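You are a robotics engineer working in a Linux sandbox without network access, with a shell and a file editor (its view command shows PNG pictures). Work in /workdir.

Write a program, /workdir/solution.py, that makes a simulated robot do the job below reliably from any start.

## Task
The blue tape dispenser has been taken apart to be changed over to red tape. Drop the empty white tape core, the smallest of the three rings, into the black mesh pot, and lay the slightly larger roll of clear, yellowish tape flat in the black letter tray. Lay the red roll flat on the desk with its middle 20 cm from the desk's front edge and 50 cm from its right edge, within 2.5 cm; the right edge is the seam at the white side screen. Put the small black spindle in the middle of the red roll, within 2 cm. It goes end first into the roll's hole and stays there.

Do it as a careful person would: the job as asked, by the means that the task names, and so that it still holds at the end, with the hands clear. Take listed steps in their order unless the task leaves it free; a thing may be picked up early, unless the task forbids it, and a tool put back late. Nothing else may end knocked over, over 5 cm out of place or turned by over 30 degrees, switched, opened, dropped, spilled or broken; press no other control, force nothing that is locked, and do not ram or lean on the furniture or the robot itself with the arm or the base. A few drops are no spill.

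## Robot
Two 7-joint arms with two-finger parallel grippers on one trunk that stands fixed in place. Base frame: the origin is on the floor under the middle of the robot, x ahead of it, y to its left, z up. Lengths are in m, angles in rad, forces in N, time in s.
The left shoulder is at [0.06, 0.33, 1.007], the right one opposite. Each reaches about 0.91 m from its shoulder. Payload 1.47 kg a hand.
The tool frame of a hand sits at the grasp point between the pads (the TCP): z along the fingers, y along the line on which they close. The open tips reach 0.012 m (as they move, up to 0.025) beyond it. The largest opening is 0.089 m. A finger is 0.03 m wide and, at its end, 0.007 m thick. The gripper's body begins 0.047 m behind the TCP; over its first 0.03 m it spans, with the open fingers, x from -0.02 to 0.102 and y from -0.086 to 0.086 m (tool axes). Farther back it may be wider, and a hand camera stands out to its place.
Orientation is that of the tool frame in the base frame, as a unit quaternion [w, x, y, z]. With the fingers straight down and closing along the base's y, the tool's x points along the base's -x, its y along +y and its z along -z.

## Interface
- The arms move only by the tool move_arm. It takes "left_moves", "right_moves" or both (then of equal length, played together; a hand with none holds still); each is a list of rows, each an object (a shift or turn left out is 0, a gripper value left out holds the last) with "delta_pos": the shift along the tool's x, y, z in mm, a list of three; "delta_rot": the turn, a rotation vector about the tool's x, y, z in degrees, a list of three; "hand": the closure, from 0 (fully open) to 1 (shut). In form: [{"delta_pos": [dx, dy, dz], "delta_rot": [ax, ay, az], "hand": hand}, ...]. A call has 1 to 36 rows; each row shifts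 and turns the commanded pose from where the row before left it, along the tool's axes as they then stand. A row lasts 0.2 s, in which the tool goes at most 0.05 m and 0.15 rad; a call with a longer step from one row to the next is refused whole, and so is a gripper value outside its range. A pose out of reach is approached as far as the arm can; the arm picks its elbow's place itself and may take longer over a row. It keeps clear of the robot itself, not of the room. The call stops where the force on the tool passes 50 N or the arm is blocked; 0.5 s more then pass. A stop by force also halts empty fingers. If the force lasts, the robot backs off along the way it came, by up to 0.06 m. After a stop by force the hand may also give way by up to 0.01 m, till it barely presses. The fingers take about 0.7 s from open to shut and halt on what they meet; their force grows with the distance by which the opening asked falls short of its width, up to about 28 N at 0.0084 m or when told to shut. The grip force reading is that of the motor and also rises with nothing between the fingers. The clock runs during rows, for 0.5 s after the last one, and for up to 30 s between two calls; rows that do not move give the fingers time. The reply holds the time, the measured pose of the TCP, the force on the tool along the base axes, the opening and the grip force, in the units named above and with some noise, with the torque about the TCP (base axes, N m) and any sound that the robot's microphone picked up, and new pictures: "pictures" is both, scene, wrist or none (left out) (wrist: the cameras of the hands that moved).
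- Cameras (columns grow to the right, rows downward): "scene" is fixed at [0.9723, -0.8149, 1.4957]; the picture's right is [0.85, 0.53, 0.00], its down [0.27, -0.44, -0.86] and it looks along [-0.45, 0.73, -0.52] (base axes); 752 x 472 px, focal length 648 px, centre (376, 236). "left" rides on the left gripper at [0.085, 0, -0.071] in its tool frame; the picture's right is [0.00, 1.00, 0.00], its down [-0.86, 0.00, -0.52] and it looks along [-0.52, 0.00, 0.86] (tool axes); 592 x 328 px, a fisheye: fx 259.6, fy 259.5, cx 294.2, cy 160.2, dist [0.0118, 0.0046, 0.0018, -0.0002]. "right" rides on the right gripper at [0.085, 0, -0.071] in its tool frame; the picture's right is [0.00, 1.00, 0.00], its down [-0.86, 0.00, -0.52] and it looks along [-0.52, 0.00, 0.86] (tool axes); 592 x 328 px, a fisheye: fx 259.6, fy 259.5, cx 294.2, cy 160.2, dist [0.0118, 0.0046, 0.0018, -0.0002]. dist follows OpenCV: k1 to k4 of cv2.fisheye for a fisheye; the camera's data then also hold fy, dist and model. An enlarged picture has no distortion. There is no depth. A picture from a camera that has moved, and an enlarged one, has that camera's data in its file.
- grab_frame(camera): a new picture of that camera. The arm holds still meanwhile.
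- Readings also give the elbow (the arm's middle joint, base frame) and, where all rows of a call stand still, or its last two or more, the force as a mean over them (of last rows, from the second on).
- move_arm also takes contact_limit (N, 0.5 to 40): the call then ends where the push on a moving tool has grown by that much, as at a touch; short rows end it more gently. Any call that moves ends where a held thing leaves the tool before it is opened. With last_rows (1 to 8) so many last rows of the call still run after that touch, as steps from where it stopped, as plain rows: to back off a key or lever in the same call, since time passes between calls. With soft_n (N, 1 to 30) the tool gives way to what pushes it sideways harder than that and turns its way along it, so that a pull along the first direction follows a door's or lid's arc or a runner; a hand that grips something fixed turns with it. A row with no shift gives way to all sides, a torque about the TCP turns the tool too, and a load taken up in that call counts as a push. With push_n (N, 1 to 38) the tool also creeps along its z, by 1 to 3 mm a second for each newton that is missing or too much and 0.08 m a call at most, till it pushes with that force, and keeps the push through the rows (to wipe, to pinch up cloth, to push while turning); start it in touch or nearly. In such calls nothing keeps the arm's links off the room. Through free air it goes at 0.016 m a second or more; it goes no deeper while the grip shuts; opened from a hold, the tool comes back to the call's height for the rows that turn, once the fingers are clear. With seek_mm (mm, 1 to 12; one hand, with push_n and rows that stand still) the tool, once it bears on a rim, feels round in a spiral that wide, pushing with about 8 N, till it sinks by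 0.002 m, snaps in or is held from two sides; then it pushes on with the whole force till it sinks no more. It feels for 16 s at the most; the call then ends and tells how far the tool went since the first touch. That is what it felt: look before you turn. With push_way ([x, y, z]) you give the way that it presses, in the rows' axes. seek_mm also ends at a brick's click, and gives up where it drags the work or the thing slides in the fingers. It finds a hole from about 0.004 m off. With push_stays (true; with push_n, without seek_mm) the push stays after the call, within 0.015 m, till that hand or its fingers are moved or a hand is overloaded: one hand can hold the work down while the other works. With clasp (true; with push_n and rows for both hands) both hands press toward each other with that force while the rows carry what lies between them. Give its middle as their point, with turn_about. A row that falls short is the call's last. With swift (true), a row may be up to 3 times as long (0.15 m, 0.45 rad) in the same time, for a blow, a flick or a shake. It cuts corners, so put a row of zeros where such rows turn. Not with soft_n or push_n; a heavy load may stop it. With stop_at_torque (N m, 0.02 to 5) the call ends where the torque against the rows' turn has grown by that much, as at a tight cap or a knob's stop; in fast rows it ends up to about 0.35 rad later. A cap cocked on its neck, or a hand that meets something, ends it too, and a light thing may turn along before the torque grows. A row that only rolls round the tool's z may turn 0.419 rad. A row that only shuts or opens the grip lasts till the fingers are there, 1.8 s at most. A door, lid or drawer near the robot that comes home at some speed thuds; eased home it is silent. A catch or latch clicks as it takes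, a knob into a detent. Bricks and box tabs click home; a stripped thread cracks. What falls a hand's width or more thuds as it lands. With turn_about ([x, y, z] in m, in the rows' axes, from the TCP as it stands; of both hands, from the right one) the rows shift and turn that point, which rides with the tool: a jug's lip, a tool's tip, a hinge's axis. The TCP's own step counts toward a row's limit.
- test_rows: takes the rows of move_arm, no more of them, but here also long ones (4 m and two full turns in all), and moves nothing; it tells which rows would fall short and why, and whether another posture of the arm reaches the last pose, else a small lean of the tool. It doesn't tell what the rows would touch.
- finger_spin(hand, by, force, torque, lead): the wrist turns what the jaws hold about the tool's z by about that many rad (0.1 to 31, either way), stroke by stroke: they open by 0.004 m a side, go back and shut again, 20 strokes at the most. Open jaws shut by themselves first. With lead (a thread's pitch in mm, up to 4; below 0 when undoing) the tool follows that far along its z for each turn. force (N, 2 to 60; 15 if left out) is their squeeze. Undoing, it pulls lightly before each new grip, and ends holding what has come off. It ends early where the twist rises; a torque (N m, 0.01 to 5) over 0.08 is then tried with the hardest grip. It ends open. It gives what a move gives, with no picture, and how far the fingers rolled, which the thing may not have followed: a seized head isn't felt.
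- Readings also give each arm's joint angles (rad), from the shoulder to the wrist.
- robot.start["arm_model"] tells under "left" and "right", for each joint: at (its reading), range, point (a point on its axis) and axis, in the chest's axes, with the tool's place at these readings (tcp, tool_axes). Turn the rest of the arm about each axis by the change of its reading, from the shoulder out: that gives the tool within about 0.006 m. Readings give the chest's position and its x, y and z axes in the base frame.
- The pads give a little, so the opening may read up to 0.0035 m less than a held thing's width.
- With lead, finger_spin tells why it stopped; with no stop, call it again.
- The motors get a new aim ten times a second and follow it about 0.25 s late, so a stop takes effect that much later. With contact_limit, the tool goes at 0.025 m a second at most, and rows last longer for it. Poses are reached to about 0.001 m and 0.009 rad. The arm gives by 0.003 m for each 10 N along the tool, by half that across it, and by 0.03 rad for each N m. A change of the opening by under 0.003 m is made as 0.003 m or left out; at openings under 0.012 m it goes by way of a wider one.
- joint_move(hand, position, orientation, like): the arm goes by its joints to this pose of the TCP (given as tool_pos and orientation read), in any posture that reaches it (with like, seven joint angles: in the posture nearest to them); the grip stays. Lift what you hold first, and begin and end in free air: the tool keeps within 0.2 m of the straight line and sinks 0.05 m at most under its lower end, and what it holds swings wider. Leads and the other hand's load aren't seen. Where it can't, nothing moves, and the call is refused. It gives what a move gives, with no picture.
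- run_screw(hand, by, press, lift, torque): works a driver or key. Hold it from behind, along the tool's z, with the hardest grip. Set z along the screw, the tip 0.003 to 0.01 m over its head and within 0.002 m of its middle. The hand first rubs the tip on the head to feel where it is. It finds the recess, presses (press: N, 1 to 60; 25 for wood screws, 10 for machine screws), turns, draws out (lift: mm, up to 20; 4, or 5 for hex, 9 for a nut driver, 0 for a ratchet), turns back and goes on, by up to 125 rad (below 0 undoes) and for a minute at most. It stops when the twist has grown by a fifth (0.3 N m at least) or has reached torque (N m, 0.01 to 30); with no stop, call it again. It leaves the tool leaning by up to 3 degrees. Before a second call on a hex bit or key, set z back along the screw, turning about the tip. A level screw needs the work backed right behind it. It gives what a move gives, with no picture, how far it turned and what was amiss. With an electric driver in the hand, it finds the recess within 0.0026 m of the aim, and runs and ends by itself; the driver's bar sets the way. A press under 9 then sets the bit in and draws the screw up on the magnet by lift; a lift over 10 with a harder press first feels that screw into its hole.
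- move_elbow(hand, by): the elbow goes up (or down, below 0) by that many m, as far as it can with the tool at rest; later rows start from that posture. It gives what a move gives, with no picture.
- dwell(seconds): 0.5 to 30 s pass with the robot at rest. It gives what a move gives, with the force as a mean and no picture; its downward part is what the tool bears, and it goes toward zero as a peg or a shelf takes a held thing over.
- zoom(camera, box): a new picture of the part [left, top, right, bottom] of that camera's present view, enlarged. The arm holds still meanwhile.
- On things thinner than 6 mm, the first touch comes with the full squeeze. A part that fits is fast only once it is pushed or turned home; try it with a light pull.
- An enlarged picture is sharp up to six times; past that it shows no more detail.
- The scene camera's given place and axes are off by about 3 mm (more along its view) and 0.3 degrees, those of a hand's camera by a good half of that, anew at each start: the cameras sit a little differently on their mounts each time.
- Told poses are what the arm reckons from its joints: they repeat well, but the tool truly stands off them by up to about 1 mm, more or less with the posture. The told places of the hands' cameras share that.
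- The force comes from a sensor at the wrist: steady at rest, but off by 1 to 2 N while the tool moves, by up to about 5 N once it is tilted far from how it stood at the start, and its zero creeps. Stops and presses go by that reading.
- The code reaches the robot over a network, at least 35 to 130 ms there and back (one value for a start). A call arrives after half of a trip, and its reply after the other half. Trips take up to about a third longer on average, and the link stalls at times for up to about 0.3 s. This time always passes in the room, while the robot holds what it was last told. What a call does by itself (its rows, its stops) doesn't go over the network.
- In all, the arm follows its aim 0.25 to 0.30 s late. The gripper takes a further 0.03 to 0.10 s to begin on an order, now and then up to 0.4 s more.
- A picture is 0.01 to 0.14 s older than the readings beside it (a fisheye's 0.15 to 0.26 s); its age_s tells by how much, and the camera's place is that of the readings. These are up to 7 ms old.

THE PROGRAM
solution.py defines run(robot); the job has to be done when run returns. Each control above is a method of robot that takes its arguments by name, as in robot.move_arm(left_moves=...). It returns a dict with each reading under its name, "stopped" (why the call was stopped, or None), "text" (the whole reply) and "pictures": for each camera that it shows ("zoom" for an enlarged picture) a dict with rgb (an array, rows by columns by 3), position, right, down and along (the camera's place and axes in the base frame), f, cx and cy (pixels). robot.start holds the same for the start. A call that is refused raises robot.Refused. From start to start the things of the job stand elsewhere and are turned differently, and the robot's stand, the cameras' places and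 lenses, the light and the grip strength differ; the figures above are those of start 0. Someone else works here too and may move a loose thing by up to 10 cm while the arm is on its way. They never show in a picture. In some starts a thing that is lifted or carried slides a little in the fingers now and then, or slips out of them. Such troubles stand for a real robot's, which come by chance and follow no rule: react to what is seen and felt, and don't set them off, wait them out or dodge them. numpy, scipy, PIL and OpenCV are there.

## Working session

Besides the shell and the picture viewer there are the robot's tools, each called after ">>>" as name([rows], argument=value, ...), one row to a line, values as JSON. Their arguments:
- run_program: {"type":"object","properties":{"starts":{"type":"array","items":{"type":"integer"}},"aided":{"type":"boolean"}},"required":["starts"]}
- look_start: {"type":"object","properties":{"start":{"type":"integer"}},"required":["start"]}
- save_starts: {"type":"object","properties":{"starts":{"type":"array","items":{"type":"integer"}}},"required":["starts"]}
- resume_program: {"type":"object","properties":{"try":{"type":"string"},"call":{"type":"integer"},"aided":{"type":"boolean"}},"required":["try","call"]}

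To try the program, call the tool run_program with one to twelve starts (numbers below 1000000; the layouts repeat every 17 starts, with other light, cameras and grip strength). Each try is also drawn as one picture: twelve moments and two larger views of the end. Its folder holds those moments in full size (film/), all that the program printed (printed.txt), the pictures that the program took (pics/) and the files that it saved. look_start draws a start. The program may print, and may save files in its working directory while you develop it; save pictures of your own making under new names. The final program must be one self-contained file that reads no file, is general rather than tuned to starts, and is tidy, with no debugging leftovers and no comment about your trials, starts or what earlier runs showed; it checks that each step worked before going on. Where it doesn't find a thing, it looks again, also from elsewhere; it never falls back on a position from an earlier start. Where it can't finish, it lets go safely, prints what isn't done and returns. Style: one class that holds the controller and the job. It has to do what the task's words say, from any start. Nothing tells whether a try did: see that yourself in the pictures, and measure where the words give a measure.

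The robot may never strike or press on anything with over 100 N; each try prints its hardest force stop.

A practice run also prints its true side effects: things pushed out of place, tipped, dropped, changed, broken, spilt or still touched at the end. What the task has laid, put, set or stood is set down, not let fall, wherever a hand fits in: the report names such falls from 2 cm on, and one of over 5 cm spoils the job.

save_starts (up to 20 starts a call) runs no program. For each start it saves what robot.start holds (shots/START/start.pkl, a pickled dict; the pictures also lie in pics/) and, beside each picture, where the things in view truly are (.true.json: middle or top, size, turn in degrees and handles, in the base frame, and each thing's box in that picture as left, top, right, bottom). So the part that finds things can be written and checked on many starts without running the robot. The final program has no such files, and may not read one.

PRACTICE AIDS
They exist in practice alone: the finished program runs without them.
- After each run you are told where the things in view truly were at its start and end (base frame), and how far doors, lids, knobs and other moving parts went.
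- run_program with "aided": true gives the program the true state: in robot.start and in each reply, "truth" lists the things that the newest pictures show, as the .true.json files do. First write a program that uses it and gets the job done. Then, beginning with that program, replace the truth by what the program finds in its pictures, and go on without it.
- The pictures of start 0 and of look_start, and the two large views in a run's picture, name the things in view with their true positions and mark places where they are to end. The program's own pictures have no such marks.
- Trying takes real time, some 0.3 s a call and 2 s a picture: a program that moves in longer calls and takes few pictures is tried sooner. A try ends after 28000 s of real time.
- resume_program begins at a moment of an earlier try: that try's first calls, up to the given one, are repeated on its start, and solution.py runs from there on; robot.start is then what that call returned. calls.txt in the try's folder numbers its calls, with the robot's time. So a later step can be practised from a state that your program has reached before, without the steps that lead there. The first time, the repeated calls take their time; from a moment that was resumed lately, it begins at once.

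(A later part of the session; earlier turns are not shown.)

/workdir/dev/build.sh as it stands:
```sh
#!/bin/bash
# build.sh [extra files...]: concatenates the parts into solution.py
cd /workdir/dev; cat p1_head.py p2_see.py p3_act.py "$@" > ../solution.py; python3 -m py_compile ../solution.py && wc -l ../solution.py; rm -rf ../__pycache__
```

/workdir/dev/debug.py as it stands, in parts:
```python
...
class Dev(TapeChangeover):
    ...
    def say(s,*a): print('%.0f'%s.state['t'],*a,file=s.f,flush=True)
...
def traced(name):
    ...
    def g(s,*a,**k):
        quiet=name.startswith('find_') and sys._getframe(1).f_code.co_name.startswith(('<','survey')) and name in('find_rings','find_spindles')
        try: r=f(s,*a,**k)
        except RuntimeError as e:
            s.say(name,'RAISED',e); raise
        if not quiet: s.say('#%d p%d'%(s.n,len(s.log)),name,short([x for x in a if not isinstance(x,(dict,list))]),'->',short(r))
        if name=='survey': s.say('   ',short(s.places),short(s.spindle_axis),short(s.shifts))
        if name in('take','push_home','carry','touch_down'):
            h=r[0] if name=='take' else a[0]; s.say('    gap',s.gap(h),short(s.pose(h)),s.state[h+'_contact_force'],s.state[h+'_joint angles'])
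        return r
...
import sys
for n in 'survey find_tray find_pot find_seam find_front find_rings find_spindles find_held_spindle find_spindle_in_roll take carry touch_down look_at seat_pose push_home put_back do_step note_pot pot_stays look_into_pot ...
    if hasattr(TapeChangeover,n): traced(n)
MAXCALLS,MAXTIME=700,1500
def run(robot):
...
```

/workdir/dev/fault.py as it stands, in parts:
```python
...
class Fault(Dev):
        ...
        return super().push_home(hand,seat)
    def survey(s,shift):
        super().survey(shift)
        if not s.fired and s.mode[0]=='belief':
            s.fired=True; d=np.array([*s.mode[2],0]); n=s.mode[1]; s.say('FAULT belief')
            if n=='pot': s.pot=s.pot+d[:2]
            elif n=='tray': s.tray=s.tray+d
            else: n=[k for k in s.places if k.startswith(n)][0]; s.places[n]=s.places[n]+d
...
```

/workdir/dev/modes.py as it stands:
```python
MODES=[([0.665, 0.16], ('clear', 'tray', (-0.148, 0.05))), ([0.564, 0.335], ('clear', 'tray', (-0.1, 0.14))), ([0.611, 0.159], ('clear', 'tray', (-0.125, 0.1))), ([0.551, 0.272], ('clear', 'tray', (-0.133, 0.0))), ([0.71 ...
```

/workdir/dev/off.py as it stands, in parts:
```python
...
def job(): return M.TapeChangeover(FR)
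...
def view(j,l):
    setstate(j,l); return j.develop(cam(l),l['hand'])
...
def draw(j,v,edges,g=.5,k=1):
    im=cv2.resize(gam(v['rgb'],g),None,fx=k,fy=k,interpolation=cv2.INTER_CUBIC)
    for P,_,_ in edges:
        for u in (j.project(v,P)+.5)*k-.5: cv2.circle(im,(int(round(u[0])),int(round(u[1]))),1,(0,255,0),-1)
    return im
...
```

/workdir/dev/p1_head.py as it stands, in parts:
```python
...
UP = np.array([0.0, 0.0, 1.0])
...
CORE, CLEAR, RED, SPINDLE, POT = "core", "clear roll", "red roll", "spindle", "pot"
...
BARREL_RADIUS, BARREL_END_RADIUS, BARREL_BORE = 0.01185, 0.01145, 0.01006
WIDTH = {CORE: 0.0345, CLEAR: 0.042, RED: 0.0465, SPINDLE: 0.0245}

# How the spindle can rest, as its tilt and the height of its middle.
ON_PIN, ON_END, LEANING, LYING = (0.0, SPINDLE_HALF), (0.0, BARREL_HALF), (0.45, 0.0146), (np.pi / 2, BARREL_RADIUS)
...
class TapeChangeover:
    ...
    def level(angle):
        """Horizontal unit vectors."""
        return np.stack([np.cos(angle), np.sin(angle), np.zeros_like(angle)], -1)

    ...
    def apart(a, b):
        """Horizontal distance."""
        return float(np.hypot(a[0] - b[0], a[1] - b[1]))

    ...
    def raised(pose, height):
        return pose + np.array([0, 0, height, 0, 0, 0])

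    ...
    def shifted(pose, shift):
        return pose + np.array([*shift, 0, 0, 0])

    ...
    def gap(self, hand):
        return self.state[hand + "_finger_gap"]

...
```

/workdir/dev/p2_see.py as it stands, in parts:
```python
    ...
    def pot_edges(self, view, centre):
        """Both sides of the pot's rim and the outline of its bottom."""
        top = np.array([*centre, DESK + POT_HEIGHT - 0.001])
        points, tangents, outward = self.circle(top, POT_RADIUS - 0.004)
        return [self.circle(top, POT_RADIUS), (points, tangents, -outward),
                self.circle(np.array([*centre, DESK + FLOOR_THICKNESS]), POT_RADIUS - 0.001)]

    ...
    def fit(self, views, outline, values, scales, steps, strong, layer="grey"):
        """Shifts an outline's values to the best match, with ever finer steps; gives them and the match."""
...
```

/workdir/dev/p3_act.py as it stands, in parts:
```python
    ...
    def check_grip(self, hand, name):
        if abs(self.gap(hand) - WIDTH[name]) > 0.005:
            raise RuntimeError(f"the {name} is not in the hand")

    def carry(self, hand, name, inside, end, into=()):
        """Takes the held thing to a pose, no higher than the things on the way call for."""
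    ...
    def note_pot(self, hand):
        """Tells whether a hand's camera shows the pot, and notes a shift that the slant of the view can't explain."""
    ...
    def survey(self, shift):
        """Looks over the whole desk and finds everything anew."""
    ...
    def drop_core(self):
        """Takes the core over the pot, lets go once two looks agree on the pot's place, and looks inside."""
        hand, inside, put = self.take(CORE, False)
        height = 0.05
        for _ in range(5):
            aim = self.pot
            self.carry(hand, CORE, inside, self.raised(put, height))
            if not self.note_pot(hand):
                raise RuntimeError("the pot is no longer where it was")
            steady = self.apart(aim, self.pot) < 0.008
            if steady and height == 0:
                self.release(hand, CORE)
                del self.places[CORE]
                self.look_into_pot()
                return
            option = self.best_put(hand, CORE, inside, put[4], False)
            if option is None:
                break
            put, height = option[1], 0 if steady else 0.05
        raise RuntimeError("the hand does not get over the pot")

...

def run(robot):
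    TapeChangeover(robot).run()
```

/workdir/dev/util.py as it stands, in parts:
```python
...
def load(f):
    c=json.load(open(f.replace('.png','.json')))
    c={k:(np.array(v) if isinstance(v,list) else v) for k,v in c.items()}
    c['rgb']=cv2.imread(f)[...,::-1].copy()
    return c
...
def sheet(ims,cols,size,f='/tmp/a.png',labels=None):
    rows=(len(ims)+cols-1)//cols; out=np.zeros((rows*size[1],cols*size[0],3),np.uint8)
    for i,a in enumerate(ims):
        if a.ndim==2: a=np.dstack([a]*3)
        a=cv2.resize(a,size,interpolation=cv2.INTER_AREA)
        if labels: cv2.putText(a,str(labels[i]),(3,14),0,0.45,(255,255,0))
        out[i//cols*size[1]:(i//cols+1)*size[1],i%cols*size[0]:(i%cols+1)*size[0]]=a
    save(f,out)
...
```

>>> run_program(starts=[7011,7015,7017,7019,7008,7004,7006,7003,7012,7014], aided=true)

```text
start 7011: the program ran to its end; ended at 349 s after 193 calls; force stops 0; side effects: none; picture: runs/027_start7011/film.png
truly, at the start (base frame, m): empty tape core middle [0.503, -0.067, 0.756], turned -167.0 degrees; pen pot middle [0.665, 0.16, 0.799], turned 150.0 degrees; clear tape roll middle [0.801, -0.122, 0.756], turned -90.0 degrees; letter tray middle [0.64, -0.3, 0.782], turned -90.0 degrees; red marking tape middle [0.538, 0.183, 0.756], turned 2.0 degrees; middle desk top [0.69, 0.03, 0.75], turned -90.0 degrees; tape spindle middle [0.738, -0.025, 0.765], turned -133.0 degrees
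truly, at the end (base frame, m): empty tape core middle [0.664, 0.158, 0.76], turned -151.0 degrees; pen pot middle [0.665, 0.16, 0.799], turned 150.0 degrees; clear tape roll middle [0.64, -0.3, 0.76], turned 146.0 degrees; letter tray middle [0.64, -0.301, 0.782], turned -90.0 degrees; red marking tape middle [0.603, -0.009, 0.756], turned 27.0 degrees; middle desk top [0.69, 0.03, 0.75], turned -90.0 degrees; tape spindle middle [0.604, -0.009, 0.765], turned -127.0 degrees; eraser middle [0.54, 0.43, 0.756], turned -90.0 degrees; stapler arm middle [0.531, -0.701, 0.791], turned to -0.0 degrees (shut 0.0, open 9.0); stapler middle [0.53, -0.7, 0.766], turned -20.0 degrees
truly, parts that move: stapler arm turns from 0 (shut) to 9 (open) degrees: -0 at the start, -0 to -0 on the way, -0 at the end; front right aerial turns from 0 (shut) to -75 (open) degrees: -16.2 at the start, -16.2 to -16.2 on the way, -16.2 at the end; wi-fi button slides from 0 (shut) to 2 (open) mm: -0 at the start, -0 to -0 on the way, -0 at the end; pairing button slides from 0 (shut) to 2 (open) mm: -0 at the start, -0 to -0 on the way, -0 at the end; router power button slides from 0 (shut) to 2 (open) mm: -0 at the start, -0 to -0 on the way, -0 at the end; front left aerial turns from 0 (shut) to 75 (open) degrees: 63.7 at the start, 63.7 to 63.7 on the way, 63.7 at the end; right aerial turns from 0 (shut) to -75 (open) degrees: -5.1 at the start, -5.1 to -5.1 on the way, -5.1 at the end; tape end slides from 0 (shut) to 90 (open) mm: 0 at the start, 0 to 0 on the way, -0 at the end
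mode ('clear', 'tray', (-0.148, 0.05))
dropped from 0.044 to [0.688, -0.136, 0.756] aim [ 0.69  -0.152  0.   ]
Trouble: the clear roll is not in the hand.
All four steps are done.

start 7015: the program ran to its end; ended at 376 s after 203 calls; force stops 0; side effects: none; picture: runs/027_start7015/film.png
truly, at the start (base frame, m): empty tape core middle [0.444, 0.195, 0.756], turned -91.0 degrees; pen pot middle [0.564, 0.335, 0.799], turned 17.0 degrees; clear tape roll middle [0.801, -0.022, 0.756], turned -90.0 degrees; letter tray middle [0.64, -0.2, 0.782], turned -90.0 degrees; red marking tape middle [0.492, 0.063, 0.756], turned 35.0 degrees; middle desk top [0.69, 0.13, 0.75], turned -90.0 degrees; tape spindle middle [0.739, 0.199, 0.765], turned -14.0 degrees
truly, at the end (base frame, m): empty tape core middle [0.563, 0.335, 0.76], turned -72.0 degrees; pen pot middle [0.564, 0.335, 0.799], turned 17.0 degrees; clear tape roll middle [0.641, -0.198, 0.76], turned -126.0 degrees; letter tray middle [0.64, -0.2, 0.782], turned -90.0 degrees; red marking tape middle [0.602, 0.089, 0.756], turned 43.0 degrees; middle desk top [0.69, 0.13, 0.75], turned -90.0 degrees; tape spindle middle [0.601, 0.089, 0.765], turned -28.0 degrees; stapler arm middle [0.531, -0.601, 0.791], turned to -0.0 degrees (shut 0.0, open 9.0); eraser middle [0.54, 0.53, 0.756], turned -90.0 degrees; stapler middle [0.53, -0.6, 0.766], turned -20.0 degrees
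truly, parts that move: stapler arm turns from 0 (shut) to 9 (open) degrees: -0 at the start, -0 to -0 on the way, -0 at the end; front right aerial turns from 0 (shut) to -75 (open) degrees: -16.2 at the start, -16.2 to -16.2 on the way, -16.2 at the end; pairing button slides from 0 (shut) to 2 (open) mm: -0 at the start, -0 to -0 on the way, -0 at the end; wi-fi button slides from 0 (shut) to 2 (open) mm: -0 at the start, -0 to -0 on the way, -0 at the end; right aerial turns from 0 (shut) to -75 (open) degrees: -5.1 at the start, -5.1 to -5.1 on the way, -5.1 at the end; router power button slides from 0 (shut) to 2 (open) mm: -0 at the start, -0 to -0 on the way, -0 at the end; tape end slides from 0 (shut) to 90 (open) mm: 0 at the start, 0 to 0 on the way, 0 at the end; cable flap turns from 0 (shut) to 100 (open) degrees: 27 at the start, 27 to 27 on the way, 27 at the end
mode ('clear', 'tray', (-0.1, 0.14))
dropped from 0.064 to [0.78, -0.1, 0.76] aim [ 0.78 -0.1   0.  ]
Trouble: the clear roll is not in the hand.
All four steps are done.

start 7017: the program ran to its end; ended at 318 s after 203 calls; force stops 0; side effects: none; picture: runs/027_start7017/film.png
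truly, at the start (base frame, m): empty tape core middle [0.654, -0.102, 0.756], turned -45.0 degrees; pen pot middle [0.611, 0.159, 0.799], turned -56.0 degrees; clear tape roll middle [0.801, -0.122, 0.756], turned -90.0 degrees; letter tray middle [0.64, -0.3, 0.782], turned -90.0 degrees; red marking tape middle [0.724, 0.285, 0.756], turned 36.0 degrees; middle desk top [0.69, 0.03, 0.75], turned -90.0 degrees; tape spindle middle [0.681, -0.016, 0.765], turned -31.0 degrees; eraser middle [0.54, 0.43, 0.756], turned -90.0 degrees
truly, at the end (base frame, m): empty tape core middle [0.61, 0.157, 0.76], turned -10.0 degrees; pen pot middle [0.611, 0.159, 0.799], turned -56.0 degrees; clear tape roll middle [0.74, -0.174, 0.821], turned -66.0 degrees; letter tray middle [0.64, -0.3, 0.782], turned -90.0 degrees; red marking tape middle [0.724, 0.285, 0.756], turned 36.0 degrees; middle desk top [0.69, 0.03, 0.75], turned -90.0 degrees; tape spindle middle [0.681, -0.016, 0.765], turned -31.0 degrees; tape end middle [0.718, -0.182, 0.821], slid to 0.0 (shut 0.0, open 0.09); eraser middle [0.54, 0.43, 0.756], turned -90.0 degrees; highlighter middle [0.69, -0.7, 0.759], turned -10.0 degrees; stapler arm middle [0.531, -0.701, 0.791], turned to -0.0 degrees (shut 0.0, open 9.0); stapler middle [0.53, -0.7, 0.766], turned -20.0 degrees
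truly, parts that move: stapler arm turns from 0 (shut) to 9 (open) degrees: -0 at the start, -0 to -0 on the way, -0 at the end; front right aerial turns from 0 (shut) to -75 (open) degrees: -16.2 at the start, -16.2 to -16.2 on the way, -16.2 at the end; wi-fi button slides from 0 (shut) to 2 (open) mm: -0 at the start, -0 to -0 on the way, -0 at the end; pairing button slides from 0 (shut) to 2 (open) mm: -0 at the start, -0 to -0 on the way, -0 at the end; router power button slides from 0 (shut) to 2 (open) mm: -0 at the start, -0 to -0 on the way, -0 at the end; right aerial turns from 0 (shut) to -75 (open) degrees: -5.1 at the start, -5.1 to -5.1 on the way, -5.1 at the end; cable flap turns from 0 (shut) to 100 (open) degrees: 27 at the start, 27 to 27 on the way, 27 at the end; tape end slides from 0 (shut) to 90 (open) mm: 0 at the start, 0 to 0 on the way, 0 at the end
mode ('clear', 'tray', (-0.125, 0.1))
dropped from 0.028 to [0.74, -0.174, 0.821] aim [ 0.74  -0.175  0.   ]
Trouble: the clear roll is not in the hand.
Trouble: the clear roll is not to be seen.
Trouble: the clear roll is not to be seen.
Trouble: the clear roll is not to be seen.
Trouble: the clear roll is not to be seen.
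ABORTED by guard

start 7019: the program ran to its end; ended at 356 s after 193 calls; force stops 0; side effects: none; picture: runs/027_start7019/film.png
truly, at the start (base frame, m): empty tape core middle [0.475, 0.007, 0.756], turned -82.0 degrees; pen pot middle [0.551, 0.272, 0.799], turned 170.0 degrees; clear tape roll middle [0.801, -0.072, 0.756], turned -90.0 degrees; letter tray middle [0.64, -0.25, 0.782], turned -90.0 degrees; red marking tape middle [0.437, 0.295, 0.756], turned 49.0 degrees; middle desk top [0.69, 0.08, 0.75], turned -90.0 degrees; tape spindle middle [0.43, 0.128, 0.765], turned 122.0 degrees
truly, at the end (base frame, m): empty tape core middle [0.547, 0.257, 0.76], turned -46.0 degrees; pen pot middle [0.551, 0.272, 0.799], turned 170.0 degrees; clear tape roll middle [0.644, -0.249, 0.76], turned -44.0 degrees; letter tray middle [0.64, -0.25, 0.782], turned -90.0 degrees; red marking tape middle [0.603, 0.038, 0.756], turned -14.0 degrees; middle desk top [0.69, 0.08, 0.75], turned -90.0 degrees; tape spindle middle [0.603, 0.038, 0.765], turned 143.0 degrees; stapler arm middle [0.531, -0.651, 0.791], turned to -0.0 degrees (shut 0.0, open 9.0); eraser middle [0.54, 0.48, 0.756], turned -90.0 degrees; stapler middle [0.53, -0.65, 0.766], turned -20.0 degrees
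truly, parts that move: stapler arm turns from 0 (shut) to 9 (open) degrees: -0 at the start, -0 to -0 on the way, -0 at the end; front right aerial turns from 0 (shut) to -75 (open) degrees: -16.2 at the start, -16.2 to -16.2 on the way, -16.2 at the end; pairing button slides from 0 (shut) to 2 (open) mm: -0 at the start, -0 to -0 on the way, -0 at the end; wi-fi button slides from 0 (shut) to 2 (open) mm: -0 at the start, -0 to -0 on the way, -0 at the end; router power button slides from 0 (shut) to 2 (open) mm: -0 at the start, -0 to -0 on the way, -0 at the end; right aerial turns from 0 (shut) to -75 (open) degrees: -5.1 at the start, -5.1 to -5.1 on the way, -5.1 at the end; tape end slides from 0 (shut) to 90 (open) mm: 0 at the start, 0 to 0 on the way, 0 at the end; cable flap turns from 0 (shut) to 100 (open) degrees: 27 at the start, 27 to 27 on the way, 27 at the end
mode ('clear', 'tray', (-0.133, 0.0))
dropped from 0.028 to [0.637, -0.066, 0.756] aim [ 0.64  -0.117  0.   ]
Trouble: the clear roll is not in the hand.
All four steps are done.

start 7008: the program ran to its end; ended at 349 s after 214 calls; force stops 0; side effects: tape roll doesn't lie flat; picture: runs/027_start7008/film.png
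truly, at the start (base frame, m): empty tape core middle [0.654, 0.096, 0.756], turned 98.0 degrees; pen pot middle [0.715, 0.454, 0.799], turned 45.0 degrees; clear tape roll middle [0.801, -0.072, 0.756], turned -90.0 degrees; letter tray middle [0.585, -0.286, 0.782], turned 82.0 degrees; red marking tape middle [0.509, -0.018, 0.756], turned 180.0 degrees; middle desk top [0.69, 0.08, 0.75], turned -90.0 degrees; tape spindle middle [0.47, 0.1, 0.765], turned 17.0 degrees; eraser middle [0.54, 0.48, 0.756], turned -90.0 degrees
truly, at the end (base frame, m): empty tape core middle [0.714, 0.453, 0.76], turned 126.0 degrees; pen pot middle [0.715, 0.454, 0.799], turned 45.0 degrees; clear tape roll middle [0.64, -0.135, 0.771], turned 169.0 degrees; letter tray middle [0.585, -0.286, 0.782], turned 81.0 degrees; red marking tape middle [0.509, -0.018, 0.756], turned 180.0 degrees; middle desk top [0.69, 0.08, 0.75], turned -90.0 degrees; tape spindle middle [0.47, 0.1, 0.765], turned 17.0 degrees; stapler arm middle [0.531, -0.65, 0.791], turned to -0.0 degrees (shut 0.0, open 9.0); eraser middle [0.54, 0.48, 0.756], turned -90.0 degrees; stapler middle [0.53, -0.65, 0.766], turned -20.0 degrees
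truly, parts that move: stapler arm turns from 0 (shut) to 9 (open) degrees: -0 at the start, -0 to -0 on the way, -0 at the end; front right aerial turns from 0 (shut) to -75 (open) degrees: -16.2 at the start, -16.2 to -16.2 on the way, -16.2 at the end; pairing button slides from 0 (shut) to 2 (open) mm: -0 at the start, -0 to -0 on the way, -0 at the end; router power button slides from 0 (shut) to 2 (open) mm: -0 at the start, -0 to -0 on the way, -0 at the end; right aerial turns from 0 (shut) to -75 (open) degrees: -5.1 at the start, -5.1 to -5.1 on the way, -5.1 at the end; wi-fi button slides from 0 (shut) to 2 (open) mm: -0 at the start, -0 to -0 on the way, -0 at the end; cable flap turns from 0 (shut) to 100 (open) degrees: 27 at the start, 27 to 27 on the way, 27 at the end; tape end slides from 0 (shut) to 90 (open) mm: 0 at the start, 0 to 0 on the way, 0 at the end
mode ('clear', 'tray', (0.148, -0.08))
dropped from 0.04 to [0.64, -0.135, 0.771] aim [ 0.685 -0.151  0.   ]
Trouble: the clear roll is not in the hand.
Trouble: the clear roll is not to be seen.
Trouble: the clear roll is not to be seen.
Trouble: the clear roll is not to be seen.
Trouble: the clear roll is not to be seen.
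ABORTED by guard

start 7004: the program ran to its end; ended at 353 s after 192 calls; force stops 0; side effects: none; picture: runs/027_start7004/film.png
truly, at the start (base frame, m): empty tape core middle [0.672, -0.045, 0.756], turned -118.0 degrees; pen pot middle [0.558, 0.278, 0.799], turned -166.0 degrees; clear tape roll middle [0.801, -0.072, 0.756], turned -90.0 degrees; letter tray middle [0.6, -0.261, 0.782], turned 177.0 degrees; red marking tape middle [0.426, 0.13, 0.756], turned 118.0 degrees; middle desk top [0.69, 0.08, 0.75], turned -90.0 degrees; tape spindle middle [0.512, 0.033, 0.765], turned 94.0 degrees
truly, at the end (base frame, m): empty tape core middle [0.497, 0.278, 0.756], turned -56.0 degrees; pen pot middle [0.558, 0.278, 0.799], turned -166.0 degrees; clear tape roll middle [0.801, -0.072, 0.756], turned -90.0 degrees; letter tray middle [0.6, -0.261, 0.782], turned 177.0 degrees; red marking tape middle [0.426, 0.13, 0.756], turned 118.0 degrees; middle desk top [0.69, 0.08, 0.75], turned -90.0 degrees; tape spindle middle [0.512, 0.033, 0.765], turned 94.0 degrees; eraser middle [0.54, 0.48, 0.756], turned -90.0 degrees; stapler arm middle [0.531, -0.651, 0.791], turned to -0.0 degrees (shut 0.0, open 9.0); tape dispenser middle [0.812, 0.087, 0.776], turned -90.0 degrees; stapler middle [0.53, -0.65, 0.766], turned -20.0 degrees; front right aerial middle [0.87, 0.453, 0.82], turned to -16.2 degrees (shut 0.0, open -75.0)
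truly, parts that move: stapler arm turns from 0 (shut) to 9 (open) degrees: -0 at the start, -0 to -0 on the way, -0 at the end; front right aerial turns from 0 (shut) to -75 (open) degrees: -16.2 at the start, -16.2 to -16.2 on the way, -16.2 at the end; pairing button slides from 0 (shut) to 2 (open) mm: -0 at the start, -0 to -0 on the way, -0 at the end; wi-fi button slides from 0 (shut) to 2 (open) mm: -0 at the start, -0 to -0 on the way, -0 at the end; router power button slides from 0 (shut) to 2 (open) mm: -0 at the start, -0 to -0 on the way, -0 at the end; right aerial turns from 0 (shut) to -75 (open) degrees: -5.1 at the start, -5.1 to -5.1 on the way, -5.1 at the end; cable flap turns from 0 (shut) to 100 (open) degrees: 27 at the start, 27 to 27 on the way, 27 at the end; tape end slides from 0 (shut) to 90 (open) mm: 0 at the start, 0 to 0 on the way, 0 at the end
mode ('core', 'pot', (-0.06, 0))
dropped from 0.012 to [0.497, 0.277, 0.756] aim [0.498 0.278 0.   ]
Trouble: the core is not in the hand.
Trouble: the pot is no longer where it was.
Trouble: the pot is no longer where it was.
ABORTED by guard

start 7006: the program ran to its end; ended at 347 s after 193 calls; force stops 0; side effects: none; picture: runs/027_start7006/film.png
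truly, at the start (base frame, m): empty tape core middle [0.696, -0.011, 0.756], turned 91.0 degrees; pen pot middle [0.598, 0.441, 0.799], turned -67.0 degrees; clear tape roll middle [0.751, -0.072, 0.756], turned -90.0 degrees; letter tray middle [0.458, -0.238, 0.782], turned 4.0 degrees; red marking tape middle [0.558, 0.21, 0.756], turned 141.0 degrees; middle desk top [0.64, 0.08, 0.75], turned -90.0 degrees; tape spindle middle [0.621, 0.103, 0.765], turned -16.0 degrees; eraser middle [0.49, 0.48, 0.756], turned -90.0 degrees
truly, at the end (base frame, m): empty tape core middle [0.598, 0.44, 0.76], turned -82.0 degrees; pen pot middle [0.598, 0.441, 0.799], turned -67.0 degrees; clear tape roll middle [0.46, -0.237, 0.76], turned -98.0 degrees; letter tray middle [0.458, -0.238, 0.782], turned 4.0 degrees; red marking tape middle [0.552, 0.037, 0.756], turned 102.0 degrees; middle desk top [0.64, 0.08, 0.75], turned -90.0 degrees; tape spindle middle [0.552, 0.037, 0.765], turned -45.0 degrees; tape dispenser middle [0.762, 0.087, 0.776], turned -90.0 degrees; stapler arm middle [0.481, -0.651, 0.791], turned to -0.0 degrees (shut 0.0, open 9.0); stapler middle [0.48, -0.65, 0.766], turned -20.0 degrees; network cable middle [0.911, 0.165, 0.745]; highlighter middle [0.64, -0.65, 0.759], turned -10.0 degrees
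truly, parts that move: stapler arm turns from 0 (shut) to 9 (open) degrees: -0 at the start, -0 to -0 on the way, -0 at the end; front right aerial turns from 0 (shut) to -75 (open) degrees: -16.2 at the start, -16.2 to -16.2 on the way, -16.2 at the end; pairing button slides from 0 (shut) to 2 (open) mm: -0 at the start, -0 to -0 on the way, -0 at the end; wi-fi button slides from 0 (shut) to 2 (open) mm: -0 at the start, -0 to -0 on the way, -0 at the end; right aerial turns from 0 (shut) to -75 (open) degrees: -5.1 at the start, -5.1 to -5.1 on the way, -5.1 at the end; router power button slides from 0 (shut) to 2 (open) mm: -0 at the start, -0 to -0 on the way, -0 at the end; left aerial turns from 0 (shut) to -75 (open) degrees: -11.8 at the start, -11.8 to -11.8 on the way, -11.8 at the end; cable flap turns from 0 (shut) to 100 (open) degrees: 27 at the start, 27 to 27 on the way, 27 at the end
mode ('core', 'pot', (0.042, 0))
dropped from 0.1 to [0.733, 0.476, 0.756] aim [0.64  0.441 0.   ]
Trouble: the core is not in the hand.
ABORTED by guard

start 7003: the program ran to its end; ended at 361 s after 197 calls; force stops 0; side effects: none; picture: runs/027_start7003/film.png
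truly, at the start (base frame, m): empty tape core middle [0.458, -0.047, 0.756], turned -162.0 degrees; pen pot middle [0.57, 0.295, 0.799], turned 141.0 degrees; clear tape roll middle [0.801, -0.072, 0.756], turned -90.0 degrees; letter tray middle [0.559, -0.305, 0.782], turned -96.0 degrees; red marking tape middle [0.746, 0.247, 0.756], turned 5.0 degrees; middle desk top [0.69, 0.08, 0.75], turned -90.0 degrees; tape spindle middle [0.476, 0.082, 0.765], turned 34.0 degrees
truly, at the end (base frame, m): empty tape core middle [0.57, 0.295, 0.76], turned -120.0 degrees; pen pot middle [0.57, 0.295, 0.799], turned 141.0 degrees; clear tape roll middle [0.561, -0.306, 0.76], turned -106.0 degrees; letter tray middle [0.559, -0.305, 0.782], turned -96.0 degrees; red marking tape middle [0.601, 0.039, 0.756], turned 145.0 degrees; middle desk top [0.69, 0.08, 0.75], turned -90.0 degrees; tape spindle middle [0.601, 0.039, 0.765], turned 27.0 degrees; stapler arm middle [0.531, -0.651, 0.791], turned to -0.0 degrees (shut 0.0, open 9.0); eraser middle [0.54, 0.48, 0.756], turned -90.0 degrees; stapler middle [0.53, -0.65, 0.766], turned -20.0 degrees
truly, parts that move: stapler arm turns from 0 (shut) to 9 (open) degrees: -0 at the start, -0 to -0 on the way, -0 at the end; front right aerial turns from 0 (shut) to -75 (open) degrees: -16.2 at the start, -16.2 to -16.2 on the way, -16.2 at the end; pairing button slides from 0 (shut) to 2 (open) mm: -0 at the start, -0 to -0 on the way, -0 at the end; wi-fi button slides from 0 (shut) to 2 (open) mm: -0 at the start, -0 to -0 on the way, -0 at the end; router power button slides from 0 (shut) to 2 (open) mm: -0 at the start, -0 to -0 on the way, -0 at the end; right aerial turns from 0 (shut) to -75 (open) degrees: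 -5.1 at the start, -5.1 to -5.1 on the way, -5.1 at the end; cable flap turns from 0 (shut) to 100 (open) degrees: 27 at the start, 27 to 27 on the way, 27 at the end; socket switch turns from -9 (shut) to 9 (open) degrees: 9 at the start, 9 to 9 on the way, 9 at the end
mode ('red', 'pot', (0, -0.066))
dropped from 0.012 to [0.57, 0.228, 0.756] aim [0.57  0.229 0.   ]
Trouble: the red roll is not in the hand.
All four steps are done.

start 7012: the program ran to its end; ended at 394 s after 233 calls; force stops 0; side effects: none; picture: runs/027_start7012/film.png
truly, at the start (base frame, m): empty tape core middle [0.55, 0.026, 0.756], turned -112.0 degrees; pen pot middle [0.443, 0.292, 0.799], turned 41.0 degrees; clear tape roll middle [0.801, -0.072, 0.756], turned -90.0 degrees; letter tray middle [0.57, -0.247, 0.782], turned -177.0 degrees; red marking tape middle [0.554, 0.398, 0.756], turned -7.0 degrees; middle desk top [0.69, 0.08, 0.75], turned -90.0 degrees; tape spindle middle [0.646, 0.254, 0.765], turned 160.0 degrees
truly, at the end (base frame, m): empty tape core middle [0.444, 0.294, 0.76], turned -87.0 degrees; pen pot middle [0.443, 0.292, 0.799], turned 41.0 degrees; clear tape roll middle [0.653, -0.147, 0.76], turned 41.0 degrees; letter tray middle [0.57, -0.247, 0.782], turned -177.0 degrees; red marking tape middle [0.554, 0.398, 0.756], turned -7.0 degrees; middle desk top [0.69, 0.08, 0.75], turned -90.0 degrees; tape spindle middle [0.646, 0.254, 0.765], turned 160.0 degrees; eraser middle [0.54, 0.48, 0.756], turned -90.0 degrees; tape end middle [0.637, -0.13, 0.76], slid to -0.0 (shut 0.0, open 0.09)
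truly, parts that move: stapler arm turns from 0 (shut) to 9 (open) degrees: -0 at the start, -0 to -0 on the way, -0 at the end; front right aerial turns from 0 (shut) to -75 (open) degrees: -16.2 at the start, -16.2 to -16.2 on the way, -16.2 at the end; pairing button slides from 0 (shut) to 2 (open) mm: -0 at the start, -0 to -0 on the way, -0 at the end; wi-fi button slides from 0 (shut) to 2 (open) mm: -0 at the start, -0 to -0 on the way, -0 at the end; router power button slides from 0 (shut) to 2 (open) mm: -0 at the start, -0 to -0 on the way, -0 at the end; right aerial turns from 0 (shut) to -75 (open) degrees: -5.1 at the start, -5.1 to -5.1 on the way, -5.1 at the end; cable flap turns from 0 (shut) to 100 (open) degrees: 27 at the start, 27 to 27 on the way, 27 at the end; tape end slides from 0 (shut) to 90 (open) mm: 0 at the start, 0 to 0 on the way, -0 at the end
mode ('clear', 'tray', (-0.118, -0.1))
dropped from 0.012 to [0.648, -0.141, 0.76] aim [ 0.683 -0.141  0.   ]
Trouble: the clear roll is not in the hand.
Trouble: the clear roll is not in the hand.
Trouble: the clear roll is not in the hand.
Trouble: the clear roll is not in the hand.
ABORTED by guard

start 7014: the program ran to its end; ended at 356 s after 201 calls; force stops 0; side effects: none; picture: runs/027_start7014/film.png
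truly, at the start (base frame, m): empty tape core middle [0.449, 0.214, 0.756], turned 78.0 degrees; pen pot middle [0.653, 0.582, 0.799], turned -14.0 degrees; clear tape roll middle [0.801, -0.022, 0.756], turned -90.0 degrees; letter tray middle [0.574, -0.167, 0.782], turned -178.0 degrees; red marking tape middle [0.68, 0.341, 0.756], turned -46.0 degrees; middle desk top [0.69, 0.13, 0.75], turned -90.0 degrees; tape spindle middle [0.68, 0.153, 0.765], turned 14.0 degrees; eraser middle [0.54, 0.53, 0.756], turned -90.0 degrees
truly, at the end (base frame, m): empty tape core middle [0.652, 0.585, 0.76], turned 41.0 degrees; pen pot middle [0.653, 0.582, 0.799], turned -14.0 degrees; clear tape roll middle [0.574, -0.164, 0.76], turned 141.0 degrees; letter tray middle [0.574, -0.167, 0.782], turned -178.0 degrees; red marking tape middle [0.605, 0.092, 0.756], turned -101.0 degrees; middle desk top [0.69, 0.13, 0.75], turned -90.0 degrees; tape spindle middle [0.604, 0.092, 0.765], turned -53.0 degrees; eraser middle [0.54, 0.53, 0.756], turned -90.0 degrees; tape end middle [0.56, -0.183, 0.76], slid to 0.0 (shut 0.0, open 0.09)
truly, parts that move: stapler arm turns from 0 (shut) to 9 (open) degrees: -0 at the start, -0 to -0 on the way, -0 at the end; front right aerial turns from 0 (shut) to -75 (open) degrees: -16.2 at the start, -16.2 to -16.2 on the way, -16.2 at the end; pairing button slides from 0 (shut) to 2 (open) mm: -0 at the start, -0 to -0 on the way, -0 at the end; wi-fi button slides from 0 (shut) to 2 (open) mm: -0 at the start, -0 to -0 on the way, -0 at the end; right aerial turns from 0 (shut) to -75 (open) degrees: -5.1 at the start, -5.1 to -5.1 on the way, -5.1 at the end; router power button slides from 0 (shut) to 2 (open) mm: -0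 at the start, -0 to -0 on the way, -0 at the end; tape end slides from 0 (shut) to 90 (open) mm: 0 at the start, 0 to 0 on the way, 0 at the end; cable flap turns from 0 (shut) to 100 (open) degrees: 27 at the start, 27 to 27 on the way, 27 at the end
mode ('clear', 'tray', (-0.1, -0.145))
dropped from 0.064 to [0.666, -0.05, 0.76] aim [ 0.669 -0.019  0.   ]
Trouble: the clear roll is not in the hand.
ABORTED by guard
```

```bash
cd /workdir
for s in 7012 7004; do echo == $s; sed -n '/FAULT/,$p' runs/027_start$s/trace.txt | grep -v "find_front\|find_seam\|find_spindle\|find_tray\|find_rings" | cut -c1-200 | head -42; done; grep -h "drag" runs/027*/trace.txt | cut -c1-170
```

```text
== 7012
106 FAULT [0.6826, -0.141, 0.0] 0.012
115 #62 p24 carry (right clear roll [-0.0073, 0.0, 0.0226] [0.683, -0.1385, 0.8656, -1.7453, 0.419, 0.0]) -> None
115     gap 0.042 [0.683, -0.1379, 0.8658, -1.7454, 0.4161, -0.0022] [0.2, -0.1, 0.2] [0.644, 1.08, -0.552, 0.782, 0.117, 1.559, 2.044]
117   stopped 63 stopped in row 7 (right hand): the force on the tool changed by as much as was asked; the commanded pose now lies on the row's line, as far along as t
132 carry RAISED the clear roll is not in the hand
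132 do_step RAISED the clear roll is not in the hand
139 #72 p24 put_back () -> None
162 #100 p40 find_pot ([0.65, 0.05, 0.75] 0.6000) -> ([0.4454, 0.2914] 0.3377)
183 #103 p41 survey ((0.0400 -0.0700)) -> None
183     {clear roll:[0.6462, -0.1415, 0.76] core:[0.4438, 0.2951, 0.76] red roll:[0.5544, 0.3987, 0.756] spindle:[0.6441, 0.254, 0.765]} [0.0, 0.0, 1.0] {left:[-0.0016, -0.0018, -0.0011] right:[-0.002
194 #106 p41 pot_stays (right) -> True
194 #107 p42 look_at (right clear roll 0.1300) -> 0.0019
200 #109 p42 pot_stays (right) -> True
200 #110 p43 look_at (right clear roll 0.0200) -> 0.0002
208 take RAISED the clear roll is not in the hand
208 do_step RAISED the clear roll is not in the hand
209   stopped 114 stopped in row 2 (right hand): the force on the tool changed by as much as was asked; the commanded pose now lies on the row's line, as far along as t
214 #117 p43 put_back () -> None
240 #145 p59 find_pot ([0.65, 0.05, 0.75] 0.6000) -> ([0.4441, 0.2921] 0.3787)
256 #148 p60 survey ((-0.0500 0.1000)) -> None
256     {red roll:[0.5537, 0.3985, 0.756] core:[0.4438, 0.2953, 0.76] clear roll:[0.6495, -0.1438, 0.76] spindle:[0.6467, 0.2555, 0.765]} [0.0, 0.0, 1.0] {left:[-0.0014, -0.0018, -0.0016] right:[-0.00
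266 #151 p60 pot_stays (right) -> True
266 #152 p61 look_at (right clear roll 0.1300) -> 0.0007
272 #154 p61 pot_stays (right) -> True
272 #155 p62 look_at (right clear roll 0.0200) -> 0.0002
278 take RAISED the clear roll is not in the hand
278 do_step RAISED the clear roll is not in the hand
279   stopped 158 stopped in row 2 (right hand): the force on the tool changed by as much as was asked; the commanded pose now lies on the row's line, as far along as t
285 #161 p62 put_back () -> None
310 #189 p78 find_pot ([0.65, 0.05, 0.75] 0.6000) -> ([0.4436, 0.2942] 0.3347)
330 #192 p79 survey ((0.0800 0.0600)) -> None
330     {red roll:[0.5553, 0.3996, 0.756] clear roll:[0.6507, -0.1447, 0.76] core:[0.4441, 0.2954, 0.76] spindle:[0.6451, 0.253, 0.765]} [0.0, 0.0, 1.0] {left:[-0.0015, -0.0016, -0.0016] right:[-0.002
343 #195 p79 pot_stays (right) -> True
343 #196 p80 look_at (right clear roll 0.1300) -> 0.0014
352 #199 p80 pot_stays (right) -> True
352 #200 p81 look_at (right clear roll 0.0200) -> 0.0004
359 take RAISED the clear roll is not in the hand
359 do_step RAISED the clear roll is not in the hand
360   stopped 204 stopped in row 2 (right hand): the force on the tool changed by as much as was asked; the commanded pose now lies on the row's line, as far along as t
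365 #207 p81 put_back () -> None
== 7004
61 FAULT [0.498, 0.278, 0.0] 0.012
72 #40 p19 carry (left core [-0.0028, 0.0, 0.0235] [0.4942, 0.2787, 0.8653, -0.1745, 0.2841, 0.0]) -> None
72     gap 0.0344 [0.494, 0.2782, 0.8648, -0.1706, 0.2837, 0.0041] [0.0, -0.2, -0.3] [0.23, -0.096, -0.117, 2.58, 0.002, 0.372, -0.056]
85 carry RAISED the core is not in the hand
85 do_step RAISED the core is not in the hand
90 #49 p19 put_back () -> None
116 #76 p35 find_pot ([0.65, 0.05, 0.75] 0.6000) -> ([0.5592, 0.2748] 0.3911)
133 #79 p36 survey ((0.0400 -0.0700)) -> None
133     {red roll:[0.427, 0.1289, 0.756] core:[0.4981, 0.2751, 0.756] clear roll:[0.8015, -0.0742, 0.756] spindle:[0.5127, 0.0318, 0.765]} [0.0, 0.0, 1.0] {left:[-0.0028, 0.0005, 0.0009] right:[0.0009
145 #83 p37 find_pot ([0.5592, 0.2748] 0.1200) -> ([0.5574, 0.2778] 0.4670)
145 #83 p37 note_pot (right) -> True
145 #83 p37 pot_stays (right) -> True
145 #84 p38 look_at (right core 0.1300) -> 0.0012
152 #87 p39 find_pot ([0.5592, 0.2748] 0.1200) -> ([0.5562, 0.2781] 0.6321)
152 #87 p39 note_pot (right) -> True
152 #87 p39 pot_stays (right) -> True
152 #88 p40 look_at (right core 0.0200) -> 0.0003
159 #90 p40 take (core False) -> (right [-0.0116, 0.0, 0.0229] [0.5512, 0.2652, 0.8764, 0.8808, 0.9774, 0.0])
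159     gap 0.0344 [0.4858, 0.2759, 0.7785, 0.0726, 0.9792, -0.0002] [0.9, 1.6, 1.0] [1.58, 1.143, -0.71, 1.365, -0.653, 0.487, 1.827]
163 #91 p40 carry (right core [-0.0116, 0.0, 0.0229] [0.5512, 0.2652, 0.9264, 0.8808, 0.9774, 0.0] ()) -> None
163     gap 0.0344 [0.5516, 0.2653, 0.9258, 0.8839, 0.9782, -0.0022] [0.5, 1.4, 0.1] [0.883, 0.745, -0.176, 1.518, -1.035, -0.201, 1.054]
163 #92 p41 find_pot ([0.5592, 0.2748] 0.1200) -> ([0.5838, 0.306] 0.1761)
163 #92 p41 note_pot (right) -> False
163 do_step RAISED the pot is no longer where it was
172 #94 p41 carry (right core [-0.0116, 0.0, 0.0229] [0.4858, 0.2756, 0.8134, 0.0715, 0.9774, 0.0] ()) -> None
172     gap 0.0344 [0.487, 0.2752, 0.8136, 0.0726, 0.9792, -0.0002] [0.9, 1.8, 0.8] [1.609, 1.08, -0.744, 1.403, -0.604, 0.492, 1.751]
178   stopped 96 stopped in row 13 (right hand): the force on the tool changed by as much as was asked; the commanded pose now lies on the row's line, as far along as 
178 #96 p41 touch_down (right [0.4858, 0.2756, 0.7784, 0.0715, 0.9774, 0.0]) -> -0.0002
178     gap 0.0344 [0.4865, 0.2761, 0.7782, 0.0726, 0.9792, -0.0002] [0.9, 1.6, 1.4] [1.599, 1.161, -0.742, 1.368, -0.599, 0.471, 1.798]
183 #99 p41 put_back () -> None
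212 #127 p57 find_pot ([0.65, 0.05, 0.75] 0.6000) -> ([0.5565, 0.2762] 0.3460)
230 #130 p58 survey ((-0.0500 0.1000)) -> None
230     {core:[0.4985, 0.2762, 0.756] red roll:[0.4261, 0.129, 0.756] clear roll:[0.8017, -0.0726, 0.756] spindle:[0.5124, 0.0318, 0.765]} [0.0, 0.0, 1.0] {left:[-0.0028, 0.0006, 0.0006] right:[0.001,
242 #134 p59 find_pot ([0.5565, 0.2762] 0.1200) -> ([0.5601, 0.2783] 0.4666)
242 #134 p59 note_pot (right) -> True
242 #134 p59 pot_stays (right) -> True
242 #135 p60 look_at (right core 0.1300) -> 0.0014
249 #138 p61 find_pot ([0.5565, 0.2762] 0.1200) -> ([0.5562, 0.2781] 0.6363)
249 #138 p61 note_pot (right) -> True
249 #138 p61 pot_stays (right) -> True
249 #139 p62 look_at (right core 0.0200) -> 0.0004
257 #142 p62 take (core False) -> (right [-0.0116, 0.0, 0.0229] [0.5486, 0.2666, 0.8764, 0.8846, 0.9774, 0.0])
174 #101 p41 plan_drag (clear roll) -> (right [0.6501, -0.0549, 0.7878, 0.2569, 0.9774, 0.0] [-0.047, -0.0171, 0.0])
174 #101 p41 plan_drag (clear roll) -> (right [0.6501, -0.0549, 0.7878, 0.2569, 0.9774, 0.0] [-0.047, -0.0171, 0.0])
208 #114 p43 drag (clear roll) -> None
168 #100 p43 plan_drag (clear roll) -> (right [0.7674, -0.1108, 0.7878, 0.8363, 0.9774, 0.0] [-0.0383, -0.0321, 0.0])
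168 #100 p43 plan_drag (clear roll) -> (right [0.7674, -0.1108, 0.7878, 0.8363, 0.9774, 0.0] [-0.0383, -0.0321, 0.0])
201 #112 p45 drag (clear roll) -> None
```

```bash
cd /workdir; cat > /tmp/v.py <<'E'
import sys; sys.path.insert(0,'/workdir/dev')
from off import *
d='/workdir/runs/027_start7004'
log=json.load(open(d+'/log.json')); fs=[f for f in sorted(glob.glob(d+'/pics/*.png'),key=lambda f:int(f.split('/')[-1].split('_')[0])) if not f.split('/')[-1].startswith('000')]
print(len(log),len(fs))
i=40; l=log[i]; l['file']=fs[i+1]; print(l['tag'],l['file'])
j=job(); j.front,j.seam,j.tray,j.pot=[np.array(w) for w in l['world']]; j.shifts[l['hand']]=np.array(l['shift'])
v=view(j,l); print(j.fit([v],j.pot_edges,j.pot,(1,1),(.004,.002),.4))
a=draw(j,v,j.pot_edges(v,np.array([.558,.278])),k=2); b=cv2.resize((np.clip(np.nan_to_num(v['grey'],nan=-3)+2,0,2.5)*100).astype(np.uint8),None,fx=2,fy=2)
sheet([a,b],2,(790,438))
E
python3 /tmp/v.py
```

```text
84 85
frame_view/note_pot /workdir/runs/027_start7004/pics/111_right.png
(array([0.56, 0.28]), np.float64(0.2649281620979309))
```

View /tmp/a.png

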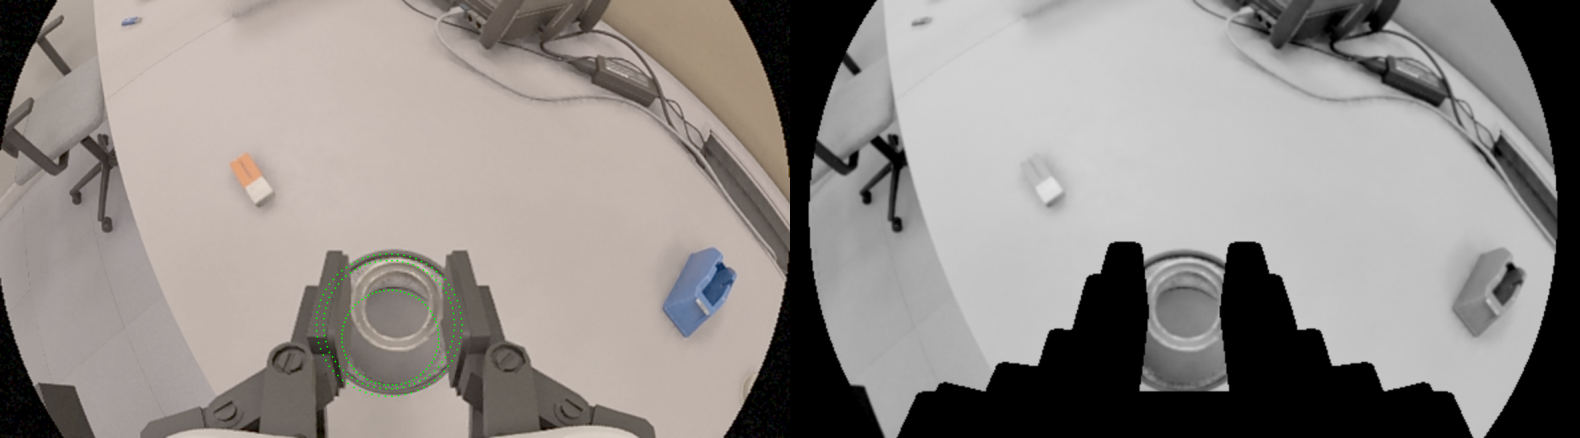

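```bash
cd /workdir; python3 - <<'E'
p='/workdir/dev/p3_act.py'; s=open(p).read()
def rep(old,new):
    global s
    assert s.count(old)==1,(s.count(old),old); s=s.replace(old,new)
rep("""        if abs(self.gap(hand) - WIDTH[name]) > 0.005:
""","""        if not -0.005 < self.gap(hand) - WIDTH[name] < 0.005 + TAPE_END * (name == CLEAR):
""")
rep("""        height = 0.05
        for _ in range(5):
            aim = self.pot
            self.carry(hand, CORE, inside, self.raised(put, height))
            if not self.note_pot(hand):
                raise RuntimeError("the pot is no longer where it was")
            steady = self.apart(aim, self.pot) < 0.008
            if steady and height == 0:
""","""        low = False
        for _ in range(5):
            aim = self.pot
            lookout = self.shifted(put, 0.05 * UP - 0.08 * np.sin(put[4]) * self.level(put[3]))
            self.carry(hand, CORE, inside, put if low else lookout)
            if not self.note_pot(hand) and not low:
                raise RuntimeError("the pot is no longer where it was")
            steady = self.apart(aim, self.pot) < 0.008
            if steady and low:
""")
rep("""            put, height = option[1], 0 if steady else 0.05
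""","""            put, low = option[1], steady
""")
open(p,'w').write(s)
p='/workdir/dev/p1_head.py'; s=open(p).read()
rep('''RED: 0.0465, SPINDLE: 0.0245}
''','''RED: 0.0465, SPINDLE: 0.0245}
TAPE_END = 0.006  # how far it stands off the clear roll
''')
open(p,'w').write(s)
p='/workdir/dev/debug.py'; s=open(p).read()
rep("MAXCALLS,MAXTIME=700,1500","MAXCALLS,MAXTIME=450,2400")
rep("plan_drag drag'","plan_drag drag grip'")
rep("if name in('take','push_home','carry','touch_down'):","if name in('take','push_home','carry','touch_down','grip'):")
open(p,'w').write(s)
p='/workdir/dev/fault2.py'; s=open(p).read()
rep("def run(robot):","""    def survey(s,shift):
        super().survey(shift)
        if not s.fired and s.mode[0]=='belief': s.fired=True; s.say('FAULT belief'); s.pot=s.pot+np.array(s.mode[1])
def run(robot):""")
open(p,'w').write(s)
E
python3 dev/mkmodes.py "{7004:('core','pot',(-.06,0)),7012:('clear','tray',(-.118,-.10)),7009:('belief',(.03,.085)),7003:('belief',(-.06,-.06)),7005:('core','pot',(.03,-.052)),7019:('clear','tray',(-.148,.12))}"; dev/build.sh debug.py fault2.py modes.py
```

```text
[7004, 7012, 7009, 7003, 7005, 7019]
1399 ../solution.py
```

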